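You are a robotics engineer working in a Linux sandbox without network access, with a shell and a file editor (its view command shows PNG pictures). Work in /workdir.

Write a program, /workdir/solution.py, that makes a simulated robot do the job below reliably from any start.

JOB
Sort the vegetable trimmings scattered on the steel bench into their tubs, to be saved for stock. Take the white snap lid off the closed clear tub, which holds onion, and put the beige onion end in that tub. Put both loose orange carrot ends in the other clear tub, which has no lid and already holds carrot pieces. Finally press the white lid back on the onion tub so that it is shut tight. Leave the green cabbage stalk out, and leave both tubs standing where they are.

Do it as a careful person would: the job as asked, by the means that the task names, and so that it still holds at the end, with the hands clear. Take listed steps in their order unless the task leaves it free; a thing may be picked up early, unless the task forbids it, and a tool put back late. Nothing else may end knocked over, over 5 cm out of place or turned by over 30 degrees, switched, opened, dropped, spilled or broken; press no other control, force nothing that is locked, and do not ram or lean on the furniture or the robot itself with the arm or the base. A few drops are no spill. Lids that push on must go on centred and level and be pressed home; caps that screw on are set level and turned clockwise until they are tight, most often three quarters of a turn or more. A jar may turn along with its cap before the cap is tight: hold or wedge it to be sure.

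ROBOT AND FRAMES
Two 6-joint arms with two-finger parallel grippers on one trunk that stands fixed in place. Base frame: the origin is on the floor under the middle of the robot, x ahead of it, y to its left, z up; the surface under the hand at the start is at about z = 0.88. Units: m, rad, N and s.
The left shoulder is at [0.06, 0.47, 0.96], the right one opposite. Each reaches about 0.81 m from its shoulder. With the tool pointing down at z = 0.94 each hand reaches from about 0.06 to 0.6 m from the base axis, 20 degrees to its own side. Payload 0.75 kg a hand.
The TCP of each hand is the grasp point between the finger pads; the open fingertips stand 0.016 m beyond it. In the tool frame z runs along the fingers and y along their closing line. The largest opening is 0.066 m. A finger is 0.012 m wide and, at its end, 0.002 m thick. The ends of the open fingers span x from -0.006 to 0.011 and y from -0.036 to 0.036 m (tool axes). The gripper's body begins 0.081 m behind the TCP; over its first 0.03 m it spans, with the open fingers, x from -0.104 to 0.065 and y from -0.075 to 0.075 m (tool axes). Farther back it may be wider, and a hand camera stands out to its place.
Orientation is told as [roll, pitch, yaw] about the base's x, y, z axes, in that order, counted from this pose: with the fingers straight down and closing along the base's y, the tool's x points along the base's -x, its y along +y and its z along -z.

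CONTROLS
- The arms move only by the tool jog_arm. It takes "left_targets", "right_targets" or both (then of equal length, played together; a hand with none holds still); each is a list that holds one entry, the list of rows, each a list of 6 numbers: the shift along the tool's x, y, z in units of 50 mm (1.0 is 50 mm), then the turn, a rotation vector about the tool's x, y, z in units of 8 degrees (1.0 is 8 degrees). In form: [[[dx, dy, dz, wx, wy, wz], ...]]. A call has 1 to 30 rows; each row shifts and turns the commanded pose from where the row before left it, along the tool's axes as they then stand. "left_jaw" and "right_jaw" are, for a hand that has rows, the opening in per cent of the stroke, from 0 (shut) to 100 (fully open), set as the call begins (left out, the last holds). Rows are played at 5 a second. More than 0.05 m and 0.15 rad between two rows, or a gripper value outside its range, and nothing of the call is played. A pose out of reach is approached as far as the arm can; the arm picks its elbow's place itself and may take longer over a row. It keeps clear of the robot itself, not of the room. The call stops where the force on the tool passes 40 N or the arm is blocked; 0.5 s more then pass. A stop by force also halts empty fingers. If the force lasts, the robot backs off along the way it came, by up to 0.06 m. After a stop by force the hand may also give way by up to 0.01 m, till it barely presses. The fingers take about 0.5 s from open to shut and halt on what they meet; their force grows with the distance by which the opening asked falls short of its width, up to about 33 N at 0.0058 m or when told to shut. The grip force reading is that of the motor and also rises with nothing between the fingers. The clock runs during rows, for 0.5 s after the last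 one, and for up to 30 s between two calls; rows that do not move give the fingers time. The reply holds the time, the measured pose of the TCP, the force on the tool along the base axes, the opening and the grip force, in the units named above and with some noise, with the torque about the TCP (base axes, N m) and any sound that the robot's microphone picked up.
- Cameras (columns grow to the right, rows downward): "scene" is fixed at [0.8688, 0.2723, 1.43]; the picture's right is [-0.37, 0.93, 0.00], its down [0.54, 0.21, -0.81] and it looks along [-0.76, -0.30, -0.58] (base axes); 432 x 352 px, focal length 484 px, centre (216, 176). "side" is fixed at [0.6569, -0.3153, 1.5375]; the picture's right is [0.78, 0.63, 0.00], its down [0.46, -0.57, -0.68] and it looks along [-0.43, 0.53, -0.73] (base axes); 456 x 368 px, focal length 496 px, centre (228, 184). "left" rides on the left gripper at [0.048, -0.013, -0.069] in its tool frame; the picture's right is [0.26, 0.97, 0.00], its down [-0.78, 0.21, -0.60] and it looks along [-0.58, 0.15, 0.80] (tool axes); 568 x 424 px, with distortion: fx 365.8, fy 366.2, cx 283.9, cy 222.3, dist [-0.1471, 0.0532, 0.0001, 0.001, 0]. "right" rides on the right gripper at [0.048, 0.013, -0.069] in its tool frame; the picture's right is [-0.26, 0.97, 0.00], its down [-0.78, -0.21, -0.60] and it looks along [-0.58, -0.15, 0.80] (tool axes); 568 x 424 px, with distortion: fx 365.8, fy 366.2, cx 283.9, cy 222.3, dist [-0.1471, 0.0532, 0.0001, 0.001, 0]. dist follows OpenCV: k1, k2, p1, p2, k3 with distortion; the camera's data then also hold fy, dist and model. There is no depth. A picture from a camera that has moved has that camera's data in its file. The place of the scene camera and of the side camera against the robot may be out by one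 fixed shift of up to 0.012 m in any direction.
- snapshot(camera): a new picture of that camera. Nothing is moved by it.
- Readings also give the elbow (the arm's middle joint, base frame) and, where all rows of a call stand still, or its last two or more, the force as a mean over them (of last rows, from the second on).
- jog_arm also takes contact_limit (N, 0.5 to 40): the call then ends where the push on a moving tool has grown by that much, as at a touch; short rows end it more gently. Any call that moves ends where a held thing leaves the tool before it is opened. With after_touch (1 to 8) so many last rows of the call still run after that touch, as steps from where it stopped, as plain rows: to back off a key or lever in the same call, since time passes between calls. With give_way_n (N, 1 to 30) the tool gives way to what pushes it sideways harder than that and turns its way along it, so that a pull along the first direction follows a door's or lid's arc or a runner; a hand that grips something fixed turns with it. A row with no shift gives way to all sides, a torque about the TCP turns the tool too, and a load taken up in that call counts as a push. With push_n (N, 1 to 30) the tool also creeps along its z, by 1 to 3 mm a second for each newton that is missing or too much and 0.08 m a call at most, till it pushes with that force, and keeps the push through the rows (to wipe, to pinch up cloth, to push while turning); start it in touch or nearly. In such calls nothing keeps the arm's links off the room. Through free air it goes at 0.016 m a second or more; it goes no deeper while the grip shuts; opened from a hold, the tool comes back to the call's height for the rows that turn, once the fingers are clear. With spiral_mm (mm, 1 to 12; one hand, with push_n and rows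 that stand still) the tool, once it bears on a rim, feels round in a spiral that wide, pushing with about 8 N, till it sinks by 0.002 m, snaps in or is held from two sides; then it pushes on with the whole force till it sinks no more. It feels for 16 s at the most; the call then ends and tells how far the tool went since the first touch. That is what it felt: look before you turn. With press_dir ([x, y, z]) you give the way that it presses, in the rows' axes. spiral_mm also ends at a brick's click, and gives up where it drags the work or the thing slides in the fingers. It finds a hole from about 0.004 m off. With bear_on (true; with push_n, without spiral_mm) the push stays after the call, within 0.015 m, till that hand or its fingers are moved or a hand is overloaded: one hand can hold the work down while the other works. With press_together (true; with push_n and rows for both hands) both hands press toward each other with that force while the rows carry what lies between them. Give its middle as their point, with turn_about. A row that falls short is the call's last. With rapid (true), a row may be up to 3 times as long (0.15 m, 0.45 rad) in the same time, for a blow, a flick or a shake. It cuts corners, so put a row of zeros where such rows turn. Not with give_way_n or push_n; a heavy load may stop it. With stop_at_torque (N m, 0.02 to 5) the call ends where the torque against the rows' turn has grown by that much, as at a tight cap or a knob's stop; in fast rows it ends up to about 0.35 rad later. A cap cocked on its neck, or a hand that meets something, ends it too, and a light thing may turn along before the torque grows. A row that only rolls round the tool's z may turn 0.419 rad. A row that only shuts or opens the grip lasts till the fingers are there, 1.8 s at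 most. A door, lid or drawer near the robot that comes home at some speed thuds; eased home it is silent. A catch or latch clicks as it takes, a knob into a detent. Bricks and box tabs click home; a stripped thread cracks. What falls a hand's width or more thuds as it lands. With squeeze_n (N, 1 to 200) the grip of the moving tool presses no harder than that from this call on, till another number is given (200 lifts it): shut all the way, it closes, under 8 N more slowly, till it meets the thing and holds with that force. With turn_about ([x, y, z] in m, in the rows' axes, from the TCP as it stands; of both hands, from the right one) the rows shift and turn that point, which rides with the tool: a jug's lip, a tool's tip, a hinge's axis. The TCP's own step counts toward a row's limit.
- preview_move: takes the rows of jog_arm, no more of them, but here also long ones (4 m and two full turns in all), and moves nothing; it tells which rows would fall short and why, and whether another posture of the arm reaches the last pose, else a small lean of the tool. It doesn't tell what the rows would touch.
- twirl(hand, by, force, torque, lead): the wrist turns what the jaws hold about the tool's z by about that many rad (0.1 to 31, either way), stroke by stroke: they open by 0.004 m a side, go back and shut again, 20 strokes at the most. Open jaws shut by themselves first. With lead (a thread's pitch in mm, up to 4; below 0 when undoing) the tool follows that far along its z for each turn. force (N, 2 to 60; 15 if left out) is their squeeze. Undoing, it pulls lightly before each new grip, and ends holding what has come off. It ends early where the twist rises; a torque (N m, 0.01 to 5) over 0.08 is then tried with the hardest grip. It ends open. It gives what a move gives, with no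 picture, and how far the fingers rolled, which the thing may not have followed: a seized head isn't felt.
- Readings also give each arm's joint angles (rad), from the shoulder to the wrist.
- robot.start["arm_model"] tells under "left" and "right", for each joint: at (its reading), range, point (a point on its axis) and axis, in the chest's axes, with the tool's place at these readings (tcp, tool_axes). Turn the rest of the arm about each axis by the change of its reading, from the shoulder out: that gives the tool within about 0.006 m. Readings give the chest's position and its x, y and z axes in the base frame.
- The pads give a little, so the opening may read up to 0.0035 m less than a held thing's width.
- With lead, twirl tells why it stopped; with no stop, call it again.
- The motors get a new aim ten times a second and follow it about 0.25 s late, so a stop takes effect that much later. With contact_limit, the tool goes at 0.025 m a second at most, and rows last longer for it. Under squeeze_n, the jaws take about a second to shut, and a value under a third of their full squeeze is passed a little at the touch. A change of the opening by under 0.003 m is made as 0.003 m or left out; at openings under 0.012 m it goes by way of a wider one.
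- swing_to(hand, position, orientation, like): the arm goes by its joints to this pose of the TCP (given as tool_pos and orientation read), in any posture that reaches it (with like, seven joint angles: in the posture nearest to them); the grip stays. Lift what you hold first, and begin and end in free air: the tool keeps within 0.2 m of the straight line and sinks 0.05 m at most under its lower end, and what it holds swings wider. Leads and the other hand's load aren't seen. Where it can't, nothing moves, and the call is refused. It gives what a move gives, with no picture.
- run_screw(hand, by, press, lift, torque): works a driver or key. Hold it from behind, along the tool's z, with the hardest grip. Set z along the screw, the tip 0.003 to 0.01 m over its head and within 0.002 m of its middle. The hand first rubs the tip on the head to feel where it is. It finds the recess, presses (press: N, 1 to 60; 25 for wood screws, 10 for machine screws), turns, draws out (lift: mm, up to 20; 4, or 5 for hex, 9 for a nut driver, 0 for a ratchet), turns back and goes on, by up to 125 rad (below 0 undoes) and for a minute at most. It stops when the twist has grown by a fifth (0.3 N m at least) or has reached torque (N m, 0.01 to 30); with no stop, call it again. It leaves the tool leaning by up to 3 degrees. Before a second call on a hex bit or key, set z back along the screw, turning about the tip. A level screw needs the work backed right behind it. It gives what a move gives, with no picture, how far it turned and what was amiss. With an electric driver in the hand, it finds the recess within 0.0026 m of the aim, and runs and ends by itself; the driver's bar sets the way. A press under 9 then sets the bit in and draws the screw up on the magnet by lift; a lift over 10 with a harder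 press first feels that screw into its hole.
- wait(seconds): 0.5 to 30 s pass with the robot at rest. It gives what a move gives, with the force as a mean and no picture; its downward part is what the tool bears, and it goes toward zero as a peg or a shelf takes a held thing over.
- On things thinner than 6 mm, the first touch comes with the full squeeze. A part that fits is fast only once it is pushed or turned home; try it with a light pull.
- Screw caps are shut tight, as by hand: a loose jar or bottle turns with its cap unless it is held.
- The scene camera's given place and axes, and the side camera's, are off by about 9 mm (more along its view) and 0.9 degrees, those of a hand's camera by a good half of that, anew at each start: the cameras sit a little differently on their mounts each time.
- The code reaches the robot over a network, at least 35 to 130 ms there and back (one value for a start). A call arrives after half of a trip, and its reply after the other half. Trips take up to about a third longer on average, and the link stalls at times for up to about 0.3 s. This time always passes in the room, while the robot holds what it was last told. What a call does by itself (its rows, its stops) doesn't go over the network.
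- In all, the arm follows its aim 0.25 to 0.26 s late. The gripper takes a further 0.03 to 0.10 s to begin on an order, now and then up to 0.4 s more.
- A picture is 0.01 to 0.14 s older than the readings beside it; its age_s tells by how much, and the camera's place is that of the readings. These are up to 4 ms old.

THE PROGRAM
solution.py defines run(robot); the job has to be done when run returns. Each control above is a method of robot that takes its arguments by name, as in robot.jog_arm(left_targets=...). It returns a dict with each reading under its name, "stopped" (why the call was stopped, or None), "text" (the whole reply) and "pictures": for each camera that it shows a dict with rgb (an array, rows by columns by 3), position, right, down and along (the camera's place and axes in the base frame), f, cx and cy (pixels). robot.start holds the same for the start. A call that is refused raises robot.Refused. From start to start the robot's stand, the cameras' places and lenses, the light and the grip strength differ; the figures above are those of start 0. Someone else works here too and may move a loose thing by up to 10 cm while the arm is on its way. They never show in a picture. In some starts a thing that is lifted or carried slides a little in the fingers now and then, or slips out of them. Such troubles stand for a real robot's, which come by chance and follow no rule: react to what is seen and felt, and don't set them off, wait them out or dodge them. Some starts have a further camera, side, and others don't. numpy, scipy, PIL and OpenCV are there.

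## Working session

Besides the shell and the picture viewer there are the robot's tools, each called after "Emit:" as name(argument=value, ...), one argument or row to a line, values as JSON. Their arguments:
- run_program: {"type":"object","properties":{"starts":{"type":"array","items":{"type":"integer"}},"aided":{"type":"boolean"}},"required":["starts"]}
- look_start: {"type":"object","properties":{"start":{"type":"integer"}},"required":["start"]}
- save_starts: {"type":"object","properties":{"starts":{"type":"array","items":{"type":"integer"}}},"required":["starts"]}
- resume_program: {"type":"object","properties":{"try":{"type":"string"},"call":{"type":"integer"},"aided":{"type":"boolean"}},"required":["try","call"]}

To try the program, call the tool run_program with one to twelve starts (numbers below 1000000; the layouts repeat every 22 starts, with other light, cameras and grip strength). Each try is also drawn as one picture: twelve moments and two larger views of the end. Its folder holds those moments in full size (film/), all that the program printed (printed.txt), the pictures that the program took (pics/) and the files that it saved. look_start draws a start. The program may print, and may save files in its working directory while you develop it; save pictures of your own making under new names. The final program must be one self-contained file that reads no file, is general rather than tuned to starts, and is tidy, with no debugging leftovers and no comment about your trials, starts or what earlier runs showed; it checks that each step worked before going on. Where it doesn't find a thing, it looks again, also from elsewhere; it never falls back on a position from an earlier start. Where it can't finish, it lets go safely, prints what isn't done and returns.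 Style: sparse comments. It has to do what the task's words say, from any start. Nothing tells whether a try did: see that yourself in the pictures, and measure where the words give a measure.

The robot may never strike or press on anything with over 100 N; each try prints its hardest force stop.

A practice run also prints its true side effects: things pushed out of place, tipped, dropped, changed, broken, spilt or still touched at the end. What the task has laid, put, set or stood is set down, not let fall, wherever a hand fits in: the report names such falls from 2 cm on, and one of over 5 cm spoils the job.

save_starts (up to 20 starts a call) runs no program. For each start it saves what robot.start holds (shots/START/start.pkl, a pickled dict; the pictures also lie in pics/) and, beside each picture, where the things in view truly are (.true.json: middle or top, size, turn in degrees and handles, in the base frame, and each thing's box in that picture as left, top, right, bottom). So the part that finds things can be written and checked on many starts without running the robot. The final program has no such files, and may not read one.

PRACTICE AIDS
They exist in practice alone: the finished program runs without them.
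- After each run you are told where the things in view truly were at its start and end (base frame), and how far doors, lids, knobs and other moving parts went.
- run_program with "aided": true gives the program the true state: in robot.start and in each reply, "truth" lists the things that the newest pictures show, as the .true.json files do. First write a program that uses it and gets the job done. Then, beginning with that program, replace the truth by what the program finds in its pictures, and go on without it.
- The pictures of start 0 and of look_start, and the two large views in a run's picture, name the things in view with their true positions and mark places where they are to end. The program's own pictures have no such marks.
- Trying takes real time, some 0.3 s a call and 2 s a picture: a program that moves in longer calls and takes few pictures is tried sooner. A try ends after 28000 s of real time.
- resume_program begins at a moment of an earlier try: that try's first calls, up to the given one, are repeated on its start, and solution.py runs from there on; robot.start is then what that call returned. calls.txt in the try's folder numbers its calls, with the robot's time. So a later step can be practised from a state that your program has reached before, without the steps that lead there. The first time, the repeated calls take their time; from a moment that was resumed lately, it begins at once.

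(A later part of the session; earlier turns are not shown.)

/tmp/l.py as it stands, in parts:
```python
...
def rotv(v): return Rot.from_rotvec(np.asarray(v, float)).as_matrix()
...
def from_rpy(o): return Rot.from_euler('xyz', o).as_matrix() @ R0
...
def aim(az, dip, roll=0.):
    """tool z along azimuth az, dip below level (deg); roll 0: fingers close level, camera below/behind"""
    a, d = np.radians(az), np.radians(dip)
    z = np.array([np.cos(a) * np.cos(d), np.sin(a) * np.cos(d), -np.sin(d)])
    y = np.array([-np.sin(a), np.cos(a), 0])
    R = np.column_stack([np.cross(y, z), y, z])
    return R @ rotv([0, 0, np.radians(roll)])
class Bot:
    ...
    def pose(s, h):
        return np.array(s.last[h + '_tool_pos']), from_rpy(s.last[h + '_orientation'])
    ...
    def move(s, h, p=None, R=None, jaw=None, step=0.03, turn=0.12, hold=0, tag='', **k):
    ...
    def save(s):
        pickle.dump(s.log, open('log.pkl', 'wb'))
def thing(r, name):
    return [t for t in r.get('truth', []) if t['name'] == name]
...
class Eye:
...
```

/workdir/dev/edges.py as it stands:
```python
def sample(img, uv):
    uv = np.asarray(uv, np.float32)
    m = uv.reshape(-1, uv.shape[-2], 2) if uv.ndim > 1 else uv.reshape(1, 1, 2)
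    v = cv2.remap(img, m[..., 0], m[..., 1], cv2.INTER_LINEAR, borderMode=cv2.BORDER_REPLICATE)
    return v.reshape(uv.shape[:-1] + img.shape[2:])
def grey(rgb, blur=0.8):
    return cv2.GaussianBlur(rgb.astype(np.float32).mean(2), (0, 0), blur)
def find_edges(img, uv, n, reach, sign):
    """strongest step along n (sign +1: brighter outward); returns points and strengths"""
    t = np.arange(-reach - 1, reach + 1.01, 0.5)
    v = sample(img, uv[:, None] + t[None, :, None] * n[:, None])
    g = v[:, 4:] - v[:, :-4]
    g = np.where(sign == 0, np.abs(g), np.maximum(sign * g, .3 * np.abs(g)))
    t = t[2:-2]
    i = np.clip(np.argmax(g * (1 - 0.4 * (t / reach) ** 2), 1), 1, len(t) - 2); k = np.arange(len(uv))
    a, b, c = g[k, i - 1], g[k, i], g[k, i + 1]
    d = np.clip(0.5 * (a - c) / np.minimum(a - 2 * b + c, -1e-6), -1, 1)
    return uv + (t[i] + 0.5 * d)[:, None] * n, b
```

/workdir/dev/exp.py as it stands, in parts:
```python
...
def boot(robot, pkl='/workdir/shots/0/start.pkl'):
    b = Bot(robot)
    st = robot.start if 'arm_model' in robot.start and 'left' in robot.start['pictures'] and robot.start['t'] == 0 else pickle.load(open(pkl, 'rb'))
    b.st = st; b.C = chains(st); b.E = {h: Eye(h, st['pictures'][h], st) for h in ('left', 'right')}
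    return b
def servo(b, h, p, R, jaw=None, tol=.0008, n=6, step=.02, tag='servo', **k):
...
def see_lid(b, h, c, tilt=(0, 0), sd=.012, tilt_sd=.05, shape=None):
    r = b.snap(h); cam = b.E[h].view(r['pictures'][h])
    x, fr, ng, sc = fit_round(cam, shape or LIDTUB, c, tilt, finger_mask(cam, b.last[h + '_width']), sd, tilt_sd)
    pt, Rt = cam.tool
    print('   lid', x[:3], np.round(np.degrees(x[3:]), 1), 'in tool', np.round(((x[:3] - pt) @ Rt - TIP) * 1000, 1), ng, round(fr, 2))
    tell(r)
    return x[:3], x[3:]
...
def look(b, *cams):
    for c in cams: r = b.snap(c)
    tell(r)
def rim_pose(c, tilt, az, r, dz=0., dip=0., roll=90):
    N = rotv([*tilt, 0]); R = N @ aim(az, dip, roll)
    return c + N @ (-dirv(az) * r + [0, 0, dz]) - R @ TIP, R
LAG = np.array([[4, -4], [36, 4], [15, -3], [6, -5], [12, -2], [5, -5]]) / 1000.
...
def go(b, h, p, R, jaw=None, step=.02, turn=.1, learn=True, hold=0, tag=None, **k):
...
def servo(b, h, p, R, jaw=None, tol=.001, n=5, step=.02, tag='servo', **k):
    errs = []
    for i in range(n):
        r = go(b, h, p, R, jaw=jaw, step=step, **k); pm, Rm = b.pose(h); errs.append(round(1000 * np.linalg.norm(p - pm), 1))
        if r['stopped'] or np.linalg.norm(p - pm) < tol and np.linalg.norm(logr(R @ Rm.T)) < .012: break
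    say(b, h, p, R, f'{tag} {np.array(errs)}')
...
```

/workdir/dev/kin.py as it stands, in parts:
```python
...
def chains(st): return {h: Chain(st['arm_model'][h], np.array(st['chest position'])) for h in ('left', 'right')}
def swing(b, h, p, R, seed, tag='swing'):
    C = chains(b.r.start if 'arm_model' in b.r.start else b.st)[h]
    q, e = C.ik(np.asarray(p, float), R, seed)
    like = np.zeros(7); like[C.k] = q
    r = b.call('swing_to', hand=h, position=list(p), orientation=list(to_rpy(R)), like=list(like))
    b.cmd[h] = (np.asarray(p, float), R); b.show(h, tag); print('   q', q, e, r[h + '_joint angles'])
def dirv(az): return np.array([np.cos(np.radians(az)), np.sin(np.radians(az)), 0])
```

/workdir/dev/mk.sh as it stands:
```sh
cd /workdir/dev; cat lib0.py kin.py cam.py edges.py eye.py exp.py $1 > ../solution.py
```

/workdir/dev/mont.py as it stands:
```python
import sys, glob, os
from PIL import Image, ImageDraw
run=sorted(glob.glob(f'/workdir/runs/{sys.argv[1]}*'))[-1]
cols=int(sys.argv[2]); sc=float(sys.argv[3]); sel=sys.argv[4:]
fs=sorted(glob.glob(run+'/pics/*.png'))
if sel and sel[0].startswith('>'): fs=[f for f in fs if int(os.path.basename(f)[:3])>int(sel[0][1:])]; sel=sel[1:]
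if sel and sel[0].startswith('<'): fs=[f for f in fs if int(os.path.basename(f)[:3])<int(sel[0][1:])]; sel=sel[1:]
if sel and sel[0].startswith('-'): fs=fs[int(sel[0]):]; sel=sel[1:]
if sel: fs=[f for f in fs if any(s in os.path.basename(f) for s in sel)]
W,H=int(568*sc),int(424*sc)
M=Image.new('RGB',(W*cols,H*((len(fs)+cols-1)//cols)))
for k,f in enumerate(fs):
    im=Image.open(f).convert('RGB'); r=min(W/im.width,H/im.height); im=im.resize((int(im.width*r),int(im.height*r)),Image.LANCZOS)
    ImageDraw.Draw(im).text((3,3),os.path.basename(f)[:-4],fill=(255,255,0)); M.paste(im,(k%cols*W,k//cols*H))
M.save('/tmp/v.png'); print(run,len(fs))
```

View /tmp/v.png

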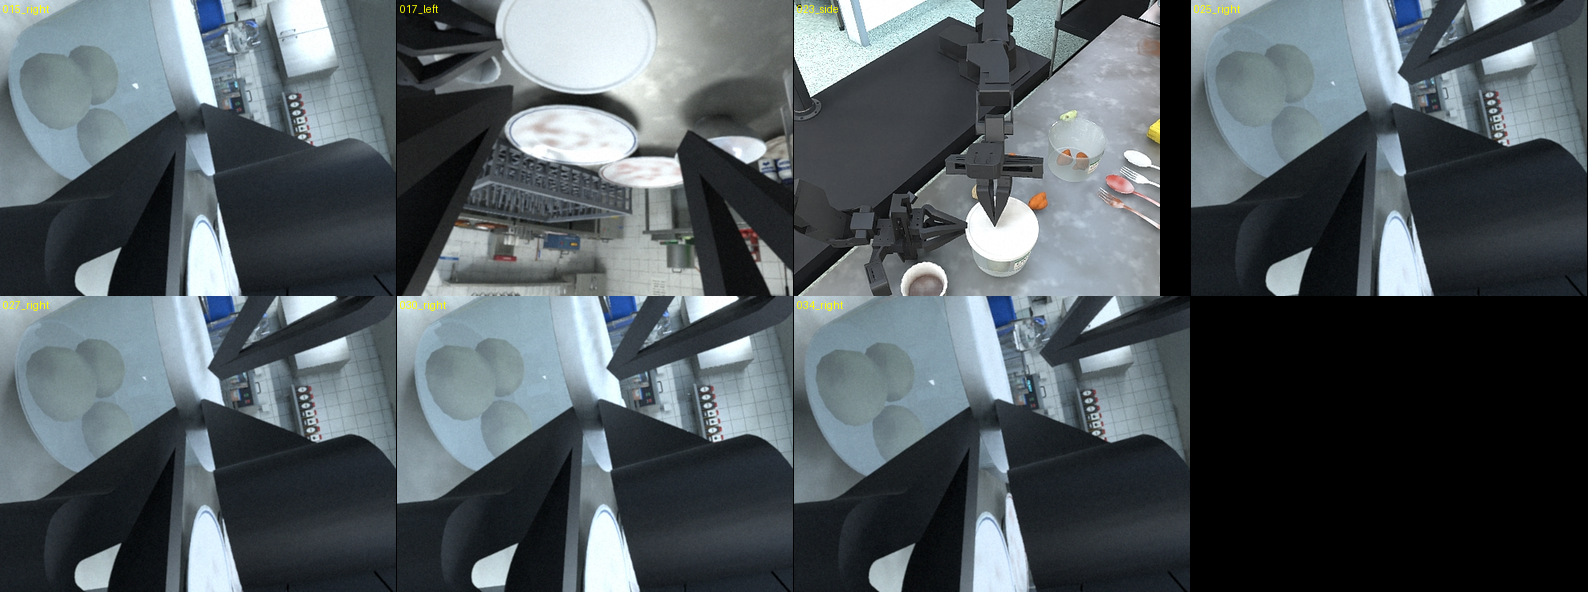

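```bash
cd /workdir/dev; cat >> exp.py <<'E'
import glob
def resume(robot, run, n):
    L = pickle.load(open(glob.glob(f'/workdir/runs/{run}*/log.pkl')[0], 'rb'))[:n + 1]
    b = Bot.__new__(Bot); b.r = robot; b.log = L; st = b.st = L[0][2]
    b.C = chains(st); b.E = {h: Eye(h, st['pictures'][h], st) for h in ('left', 'right')}
    b.last = st; b.cmd = {h: b.pose(h) for h in b.C}; b.lag = {k: LAG.copy() for k in b.C}
    for name, k, r in L[1:]:
        if 'left_tool_pos' in r: b.last = r
        for h in b.C:
            if name == 'swing_to' and k['hand'] == h: b.cmd[h] = np.array(k['position']), from_rpy(k['orientation'])
            elif name == 'jog_arm' and h + '_targets' in k:
                p, R = b.cmd[h]
                for row in k[h + '_targets'][0]:
                    p = p + R @ np.array(row[:3]) * .05; R = R @ rotv(np.radians(np.array(row[3:]) * 8))
                b.cmd[h] = b.pose(h) if r['stopped'] else (p, R)
    return b
E
sed -i "s/    C = chains(b.r.start if 'arm_model' in b.r.start else b.st)\[h\]/    C = b.C[h]/" kin.py
cat > e6.py <<'E'
def run(robot):
    b = resume(robot, '008', 13)
    c0 = np.array([.454, -.017, .962])
    p, R = b.pose('right')
    az = -60; RL = aim(az, 50); d = dirv(az)
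    servo(b, 'left', c0 - d * .10 + [0, 0, .06], RL, n=1, step=.03)
    cl, tl = see_lid(b, 'left', c0, sd=.015)
    servo(b, 'left', *rim_pose(cl, tl, az, .075, -.045, 50, 0), n=2)
    cl, tl = see_lid(b, 'left', cl, tl, sd=.005, tilt_sd=.02)
    servo(b, 'left', *rim_pose(cl, tl, az, .052, -.062, 50, 0), n=2, step=.01)
    look(b, 'left')
    pl, RL = rim_pose(cl, tl, az, .040, -.062, 50, 0)
    go(b, 'left', pl, RL, step=.003, learn=False, tag='in')
    look(b, 'left')
    b.move('left', jaw=80, hold=5)
    look(b, 'left', 'side')
    for dz in (.008, .016, .026):
        go(b, 'right', p + [0, 0, dz], R, step=.003, turn=.03, learn=False, tag='lift'); print(b.last['left_contact_force'], b.last['left_width'])
        look(b, 'right')
    b.save()
E
sh mk.sh e6.py; sed -n 12,14p ../runs/008*/calls.txt
```

```text
12 14.3 s jog_arm
13 14.3 s snapshot
14 17.1 s jog_arm
```

Emit:
resume_program(
  try="008_start0",
  call=13,
  aided=true,
)

```text
start 0: the program ran to its end; ended at 31 s after 19 calls; force stops 0; side effects: onion tub was pushed out of place; onion tub is still touched; onion tub/cap is still touched; picture: runs/009_start0/film.png
truly, at the start (base frame, m): food tub middle [0.45, -0.02, 0.921], turned 90.0 degrees; onion end middle [0.349, 0.059, 0.89], turned 90.0 degrees; carrot end middle [0.352, 0.153, 0.889], turned 91.0 degrees; food tub middle [0.45, 0.24, 0.921], turned 90.0 degrees; carrot end middle [0.455, 0.11, 0.888], turned 91.0 degrees; food tub lid middle [0.45, -0.02, 0.961], turned 90.0 degrees; old carrot piece middle [0.437, 0.238, 0.892], turned 101.0 degrees; ramekin middle [0.41, -0.16, 0.9], turned 90.0 degrees; peeled onion half middle [0.424, -0.02, 0.895], turned 90.0 degrees; old carrot piece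 middle [0.469, 0.246, 0.893], turned 101.0 degrees; cabbage stalk middle [0.371, 0.36, 0.89], turned 90.0 degrees; peeled onion half middle [0.463, -0.043, 0.895], turned 90.0 degrees; peeled onion half middle [0.463, 0.002, 0.895], turned 90.0 degrees; table spoon middle [0.623, 0.25, 0.885], turned -179.0 degrees; fork middle [0.627, 0.205, 0.885], turned 178.0 degrees; table spoon middle [0.621, 0.34, 0.885], turned -177.0 degrees
truly, at the end (base frame, m): food tub middle [0.457, -0.024, 0.939], turned 86.0 degrees; onion end middle [0.349, 0.059, 0.89], turned 90.0 degrees; carrot end middle [0.352, 0.153, 0.889], turned 91.0 degrees; food tub middle [0.45, 0.24, 0.921], turned 90.0 degrees; carrot end middle [0.455, 0.11, 0.888], turned 91.0 degrees; peeled onion half middle [0.471, -0.004, 0.912], turned 85.0 degrees; peeled onion half middle [0.43, -0.024, 0.915], turned 87.0 degrees; food tub lid middle [0.459, -0.022, 0.979], turned 86.0 degrees; peeled onion half middle [0.468, -0.049, 0.915], turned 86.0 degrees; ramekin middle [0.41, -0.16, 0.9], turned 90.0 degrees; old carrot piece middle [0.437, 0.238, 0.892], turned 101.0 degrees; old carrot piece middle [0.469, 0.246, 0.893], turned 101.0 degrees; fork middle [0.627, 0.205, 0.885], turned 178.0 degrees; table spoon middle [0.623, 0.25, 0.885], turned -179.0 degrees; water glass middle [0.725, 0.122, 0.938], turned 90.0 degrees; dinner plate middle [0.65, -0.26, 0.892], turned 90.0 degrees
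#14 servo [8.7] left p=[0.4047 0.0711 1.0305] miss=[0.7 1.5 8.5] [-0.9 -0.7  0.3] F=[-0.7, -1.7, 7.2] w=0.066 g=0.0  
   lid [ 0.4596 -0.0152  0.9595] [-1.6  6.4] in tool [-31.6   3.8 105.5] 47 0.58
   truth [('tub', [0.454, -0.017, 0.922], 0, 91.0), ('tub lid', [0.454, -0.017, 0.962], 0, 91.0)]
#17 servo [3.1 2. ] left p=[0.4169 0.0556 0.9313] miss=[ 1.9 -0.1 -0.3] [ 0.1 -0.3  0.2] F=[-2.9, 1.6, 3.3] w=0.066 g=0.0  
   lid [ 0.4691 -0.0081  0.963 ] [-2.9  5.6] in tool [-86.9  10.2   8.6] 58 0.84
   truth [('tub', [0.454, -0.017, 0.922], 1, 91.0), ('tub lid', [0.454, -0.017, 0.962], 1, 91.0)]
#20 servo [2.5 1.9] left p=[0.4357 0.0397 0.9159] miss=[ 1.1 -1.6  0.1] [-0.2  0.   0.1] F=[-14.8, 12.7, -0.2] w=0.066 g=0.0  
   truth [('tub', [0.454, -0.017, 0.922], 1, 91.0), ('tub lid', [0.454, -0.017, 0.962], 1, 91.0)]
#22 in left p=[0.4412 0.0316 0.9168] miss=[0.6 0.7 1. ] [-0.2  0.2  0.1] F=[-15.9, 17.6, 1.1] w=0.066 g=0.0  
   truth [('tub', [0.458, -0.02, 0.922], 1, 90.0), ('tub lid', [0.458, -0.02, 0.962], 1, 90.0)]
#24  t=26.1 left p=[0.4428 0.0328 0.9157] err=[3. 5. 1.] rot=[0.2 0.  0.2] F=[-11.3, 14.6, 1.4] T=[-0.15, -0.13, 0.21] w=0.0535 g=2.3 stop=None ["left joints allow a turn about the tool's z of: [2.443, -3.665]"]
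   truth [('tub', [0.46, -0.023, 0.922], 1, 89.0), ('tub lid', [0.46, -0.022, 0.962], 1, 89.0)]
#27 lift right p=[ 0.4038 -0.0774  0.9697] miss=[ 1.5 -2.9 -3.8] [-1.  -0.2 -0.5] F=[9.0, 8.9, -12.2] w=0.0086 g=32.9  
[-12.0, 13.1, 0.9] 0.0531
   truth [('tub', [0.457, -0.025, 0.924], 3, 87.0), ('tub lid', [0.458, -0.023, 0.964], 3, 87.0)]
#29 lift right p=[ 0.4035 -0.0761  0.9771] miss=[ 1.2 -1.6 -4.4] [-0.9 -0.1 -0.1] F=[1.3, -3.6, -13.5] w=0.0086 g=33.0  
[-10.4, 10.9, 0.6] 0.0531
   truth [('tub', [0.457, -0.025, 0.93], 4, 87.0), ('tub lid', [0.458, -0.023, 0.97], 4, 87.0)]
#31 lift right p=[ 0.404  -0.0754  0.987 ] miss=[ 1.7 -0.9 -4.5] [-0.7  0.3 -0.3] F=[-1.4, -3.7, -13.3] w=0.0086 g=32.9  
[-8.9, 9.1, 1.4] 0.0531
   truth [('tub', [0.457, -0.024, 0.939], 4, 86.0), ('tub lid', [0.459, -0.022, 0.979], 4, 86.0)]
```

```bash
cd /workdir; python3 dev/mont.py 009 4 .7 -8
```

```text
/workdir/runs/009_start0 8
```

View /tmp/v.png

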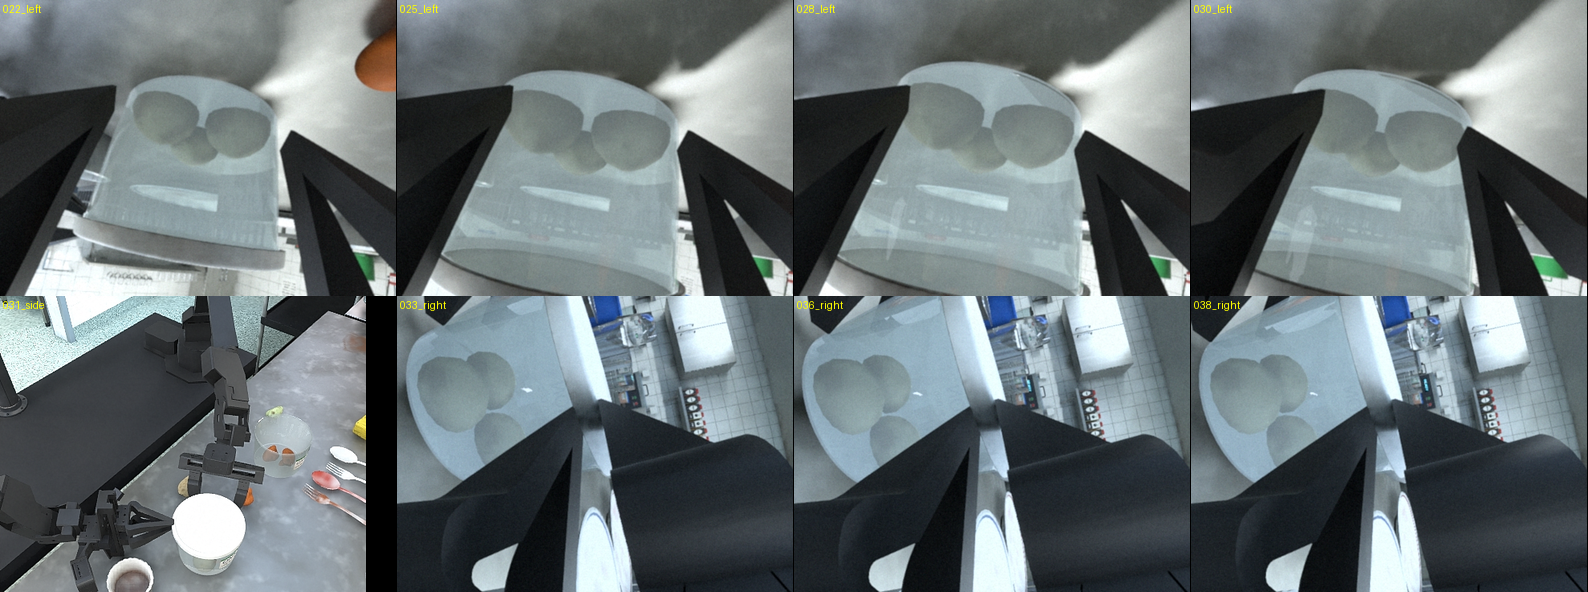

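```bash
cd /workdir/dev; cat > e7.py <<'E'
def run(robot):
    b = boot(robot)
    c0 = np.array(thing(robot.start, 'food tub lid')[0]['centre'])
    b.move('right', [0.28, -0.3, 1.15])
    az = -62; RL = aim(az, 45); d = dirv(az)
    servo(b, 'left', c0 - d * .12 + [0, 0, .04], RL, n=1, step=.03)
    cl, tl = see_lid(b, 'left', c0, sd=.015, tilt_sd=.08)
    servo(b, 'left', *rim_pose(cl, tl, az, .085, -.04, 45, 0), n=2)
    cl, tl = see_lid(b, 'left', cl, tl, sd=.008, tilt_sd=.03)
    servo(b, 'left', *rim_pose(cl, tl, az, .055, -.068, 45, 0), n=2, step=.01)
    look(b, 'left')
    pl, RL = rim_pose(cl, tl, az, .030, -.068, 45, 0)
    go(b, 'left', pl, RL, step=.003, learn=False, tag='in')
    look(b, 'left')
    for j in (92, 84, 70):
        b.move('left', jaw=j, hold=3)
        look(b, 'left')
    b.save()
E
sh mk.sh e7.py
```

```text
(no output)
```

Emit:
run_program(
  starts=[0],
  aided=true,
)

```text
start 0: the program ran to its end; ended at 18 s after 17 calls; force stops 0; side effects: onion tub is still touched; picture: runs/010_start0/film.png
truly, at the start (base frame, m): food tub middle [0.45, -0.02, 0.921], turned 90.0 degrees; onion end middle [0.349, 0.059, 0.89], turned 90.0 degrees; carrot end middle [0.352, 0.153, 0.889], turned 91.0 degrees; food tub middle [0.45, 0.24, 0.921], turned 90.0 degrees; carrot end middle [0.455, 0.11, 0.888], turned 91.0 degrees; food tub lid middle [0.45, -0.02, 0.961], turned 90.0 degrees; old carrot piece middle [0.437, 0.238, 0.892], turned 101.0 degrees; ramekin middle [0.41, -0.16, 0.9], turned 90.0 degrees; peeled onion half middle [0.424, -0.02, 0.895], turned 90.0 degrees; old carrot piece middle [0.469, 0.246, 0.893], turned 101.0 degrees; cabbage stalk middle [0.371, 0.36, 0.89], turned 90.0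 degrees; peeled onion half middle [0.463, -0.043, 0.895], turned 90.0 degrees; peeled onion half middle [0.463, 0.002, 0.895], turned 90.0 degrees; table spoon middle [0.623, 0.25, 0.885], turned -179.0 degrees; fork middle [0.627, 0.205, 0.885], turned 178.0 degrees; table spoon middle [0.621, 0.34, 0.885], turned -177.0 degrees
truly, at the end (base frame, m): food tub middle [0.462, -0.056, 0.921], turned 90.0 degrees; onion end middle [0.349, 0.059, 0.89], turned 90.0 degrees; carrot end middle [0.352, 0.153, 0.889], turned 91.0 degrees; food tub middle [0.45, 0.24, 0.921], turned 90.0 degrees; carrot end middle [0.455, 0.11, 0.888], turned 91.0 degrees; peeled onion half middle [0.473, -0.033, 0.895], turned 88.0 degrees; peeled onion half middle [0.437, -0.053, 0.895], turned 89.0 degrees; food tub lid middle [0.462, -0.056, 0.961], turned 90.0 degrees; peeled onion half middle [0.474, -0.074, 0.895], turned 90.0 degrees; ramekin middle [0.41, -0.16, 0.9], turned 90.0 degrees; old carrot piece middle [0.437, 0.238, 0.892], turned 101.0 degrees; old carrot piece middle [0.469, 0.246, 0.893], turned 101.0 degrees; fork middle [0.627, 0.205, 0.885], turned 178.0 degrees; table spoon middle [0.623, 0.25, 0.885], turned -179.0 degrees; dinner plate middle [0.65, -0.26, 0.892], turned 90.0 degrees; fork middle [0.637, 0.295, 0.885], turned -177.0 degrees
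#1  t=2.3 right p=[ 0.2816 -0.2988  1.1505] err=[1.6 1.2 0.5] rot=[ 0.4  0.4 -0. ] F=[10.7, 8.0, 10.5] T=[-0.01, -0.14, -0.04] w=0.066 g=0.1 stop=None ["right joints allow a turn about the tool's z of: [2.269, -3.665]"]
#2 servo [12.6] left p=[0.396  0.0854 1.0134] miss=[ 2.3 -0.6 12.4] [-1.  -0.9  0.2] F=[1.8, -2.2, 6.8] w=0.066 g=0.0  
   lid [ 0.465  -0.0188  0.97  ] [-3.   2.9] in tool [-56.5  11.7 104.2] 45 0.42
   truth [('tub', [0.45, -0.02, 0.921], 0, 90.0), ('tub lid', [0.45, -0.02, 0.961], 0, 90.0)]
#5 servo [5.4 5.3] left p=[0.4184 0.0646 0.9366] miss=[-1.1  1.8 -4.9] [0.2 0.5 0.2] F=[0.5, -2.6, 5.1] w=0.066 g=0.0  
   lid [ 0.4688 -0.0222  0.9694] [-4.9  3.3] in tool [-96.4   1.5  33.7] 26 0.41
   truth [('tub', [0.45, -0.02, 0.921], 0, 90.0), ('tub lid', [0.45, -0.02, 0.961], 0, 90.0)]
#8 servo [1.8 2.8] left p=[0.4349 0.0276 0.914 ] miss=[-0.6 -2.   1.8] [-0.  -0.3 -0.1] F=[1.4, 1.4, -8.4] w=0.066 g=0.0  
   truth [('tub', [0.449, -0.027, 0.921], 0, 88.0), ('tub lid', [0.449, -0.027, 0.961], 0, 88.0)]
#10 in left p=[0.4462 0.0072 0.9124] miss=[-1.1 -0.4 -1. ] [-0.1 -0.1 -0. ] F=[-14.1, 12.9, 2.7] w=0.066 g=0.1  
   truth [('tub', [0.46, -0.047, 0.921], 0, 90.0), ('tub lid', [0.46, -0.047, 0.961], 0, 90.0)]
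#12  t=14.2 left p=[0.4454 0.006  0.9121] err=[-1.4  1.5  1.6] rot=[-0.  -0.2 -0. ] F=[-12.1, 12.9, 1.9] T=[-0.04, 0.02, -0.01] w=0.0611 g=0.5 stop=None ["left joints allow a turn about the tool's z of: [2.094, -4.014]"]
   truth [('tub', [0.459, -0.05, 0.921], 0, 91.0), ('tub lid', [0.459, -0.05, 0.961], 0, 91.0)]
#14  t=15.8 left p=[0.4456 0.0058 0.9122] err=[-1.2  1.3  1.7] rot=[ 0.  -0.3 -0.2] F=[-9.0, 10.7, 2.6] T=[-0.04, 0.06, 0.04] w=0.0551 g=0.1 stop=None ["left joints allow a turn about the tool's z of: [2.094, -4.014]"]
   truth [('tub', [0.46, -0.052, 0.921], 0, 92.0), ('tub lid', [0.46, -0.052, 0.961], 0, 92.0)]
#16  t=17.4 left p=[0.4453 0.0054 0.9124] err=[-1.5  0.9  1.9] rot=[ 0.  -0.1 -0.2] F=[-12.1, 10.8, 1.6] T=[-0.02, -0.31, 0.2] w=0.0459 g=0.0 stop=None ["left joints allow a turn about the tool's z of: [2.094, -4.014]"]
   truth [('tub', [0.462, -0.056, 0.921], 0, 90.0), ('tub lid', [0.462, -0.056, 0.961], 0, 90.0)]
```

```bash
cd /workdir; python3 dev/mont.py 010 4 .7 -7
```

```text
/workdir/runs/010_start0 7
```

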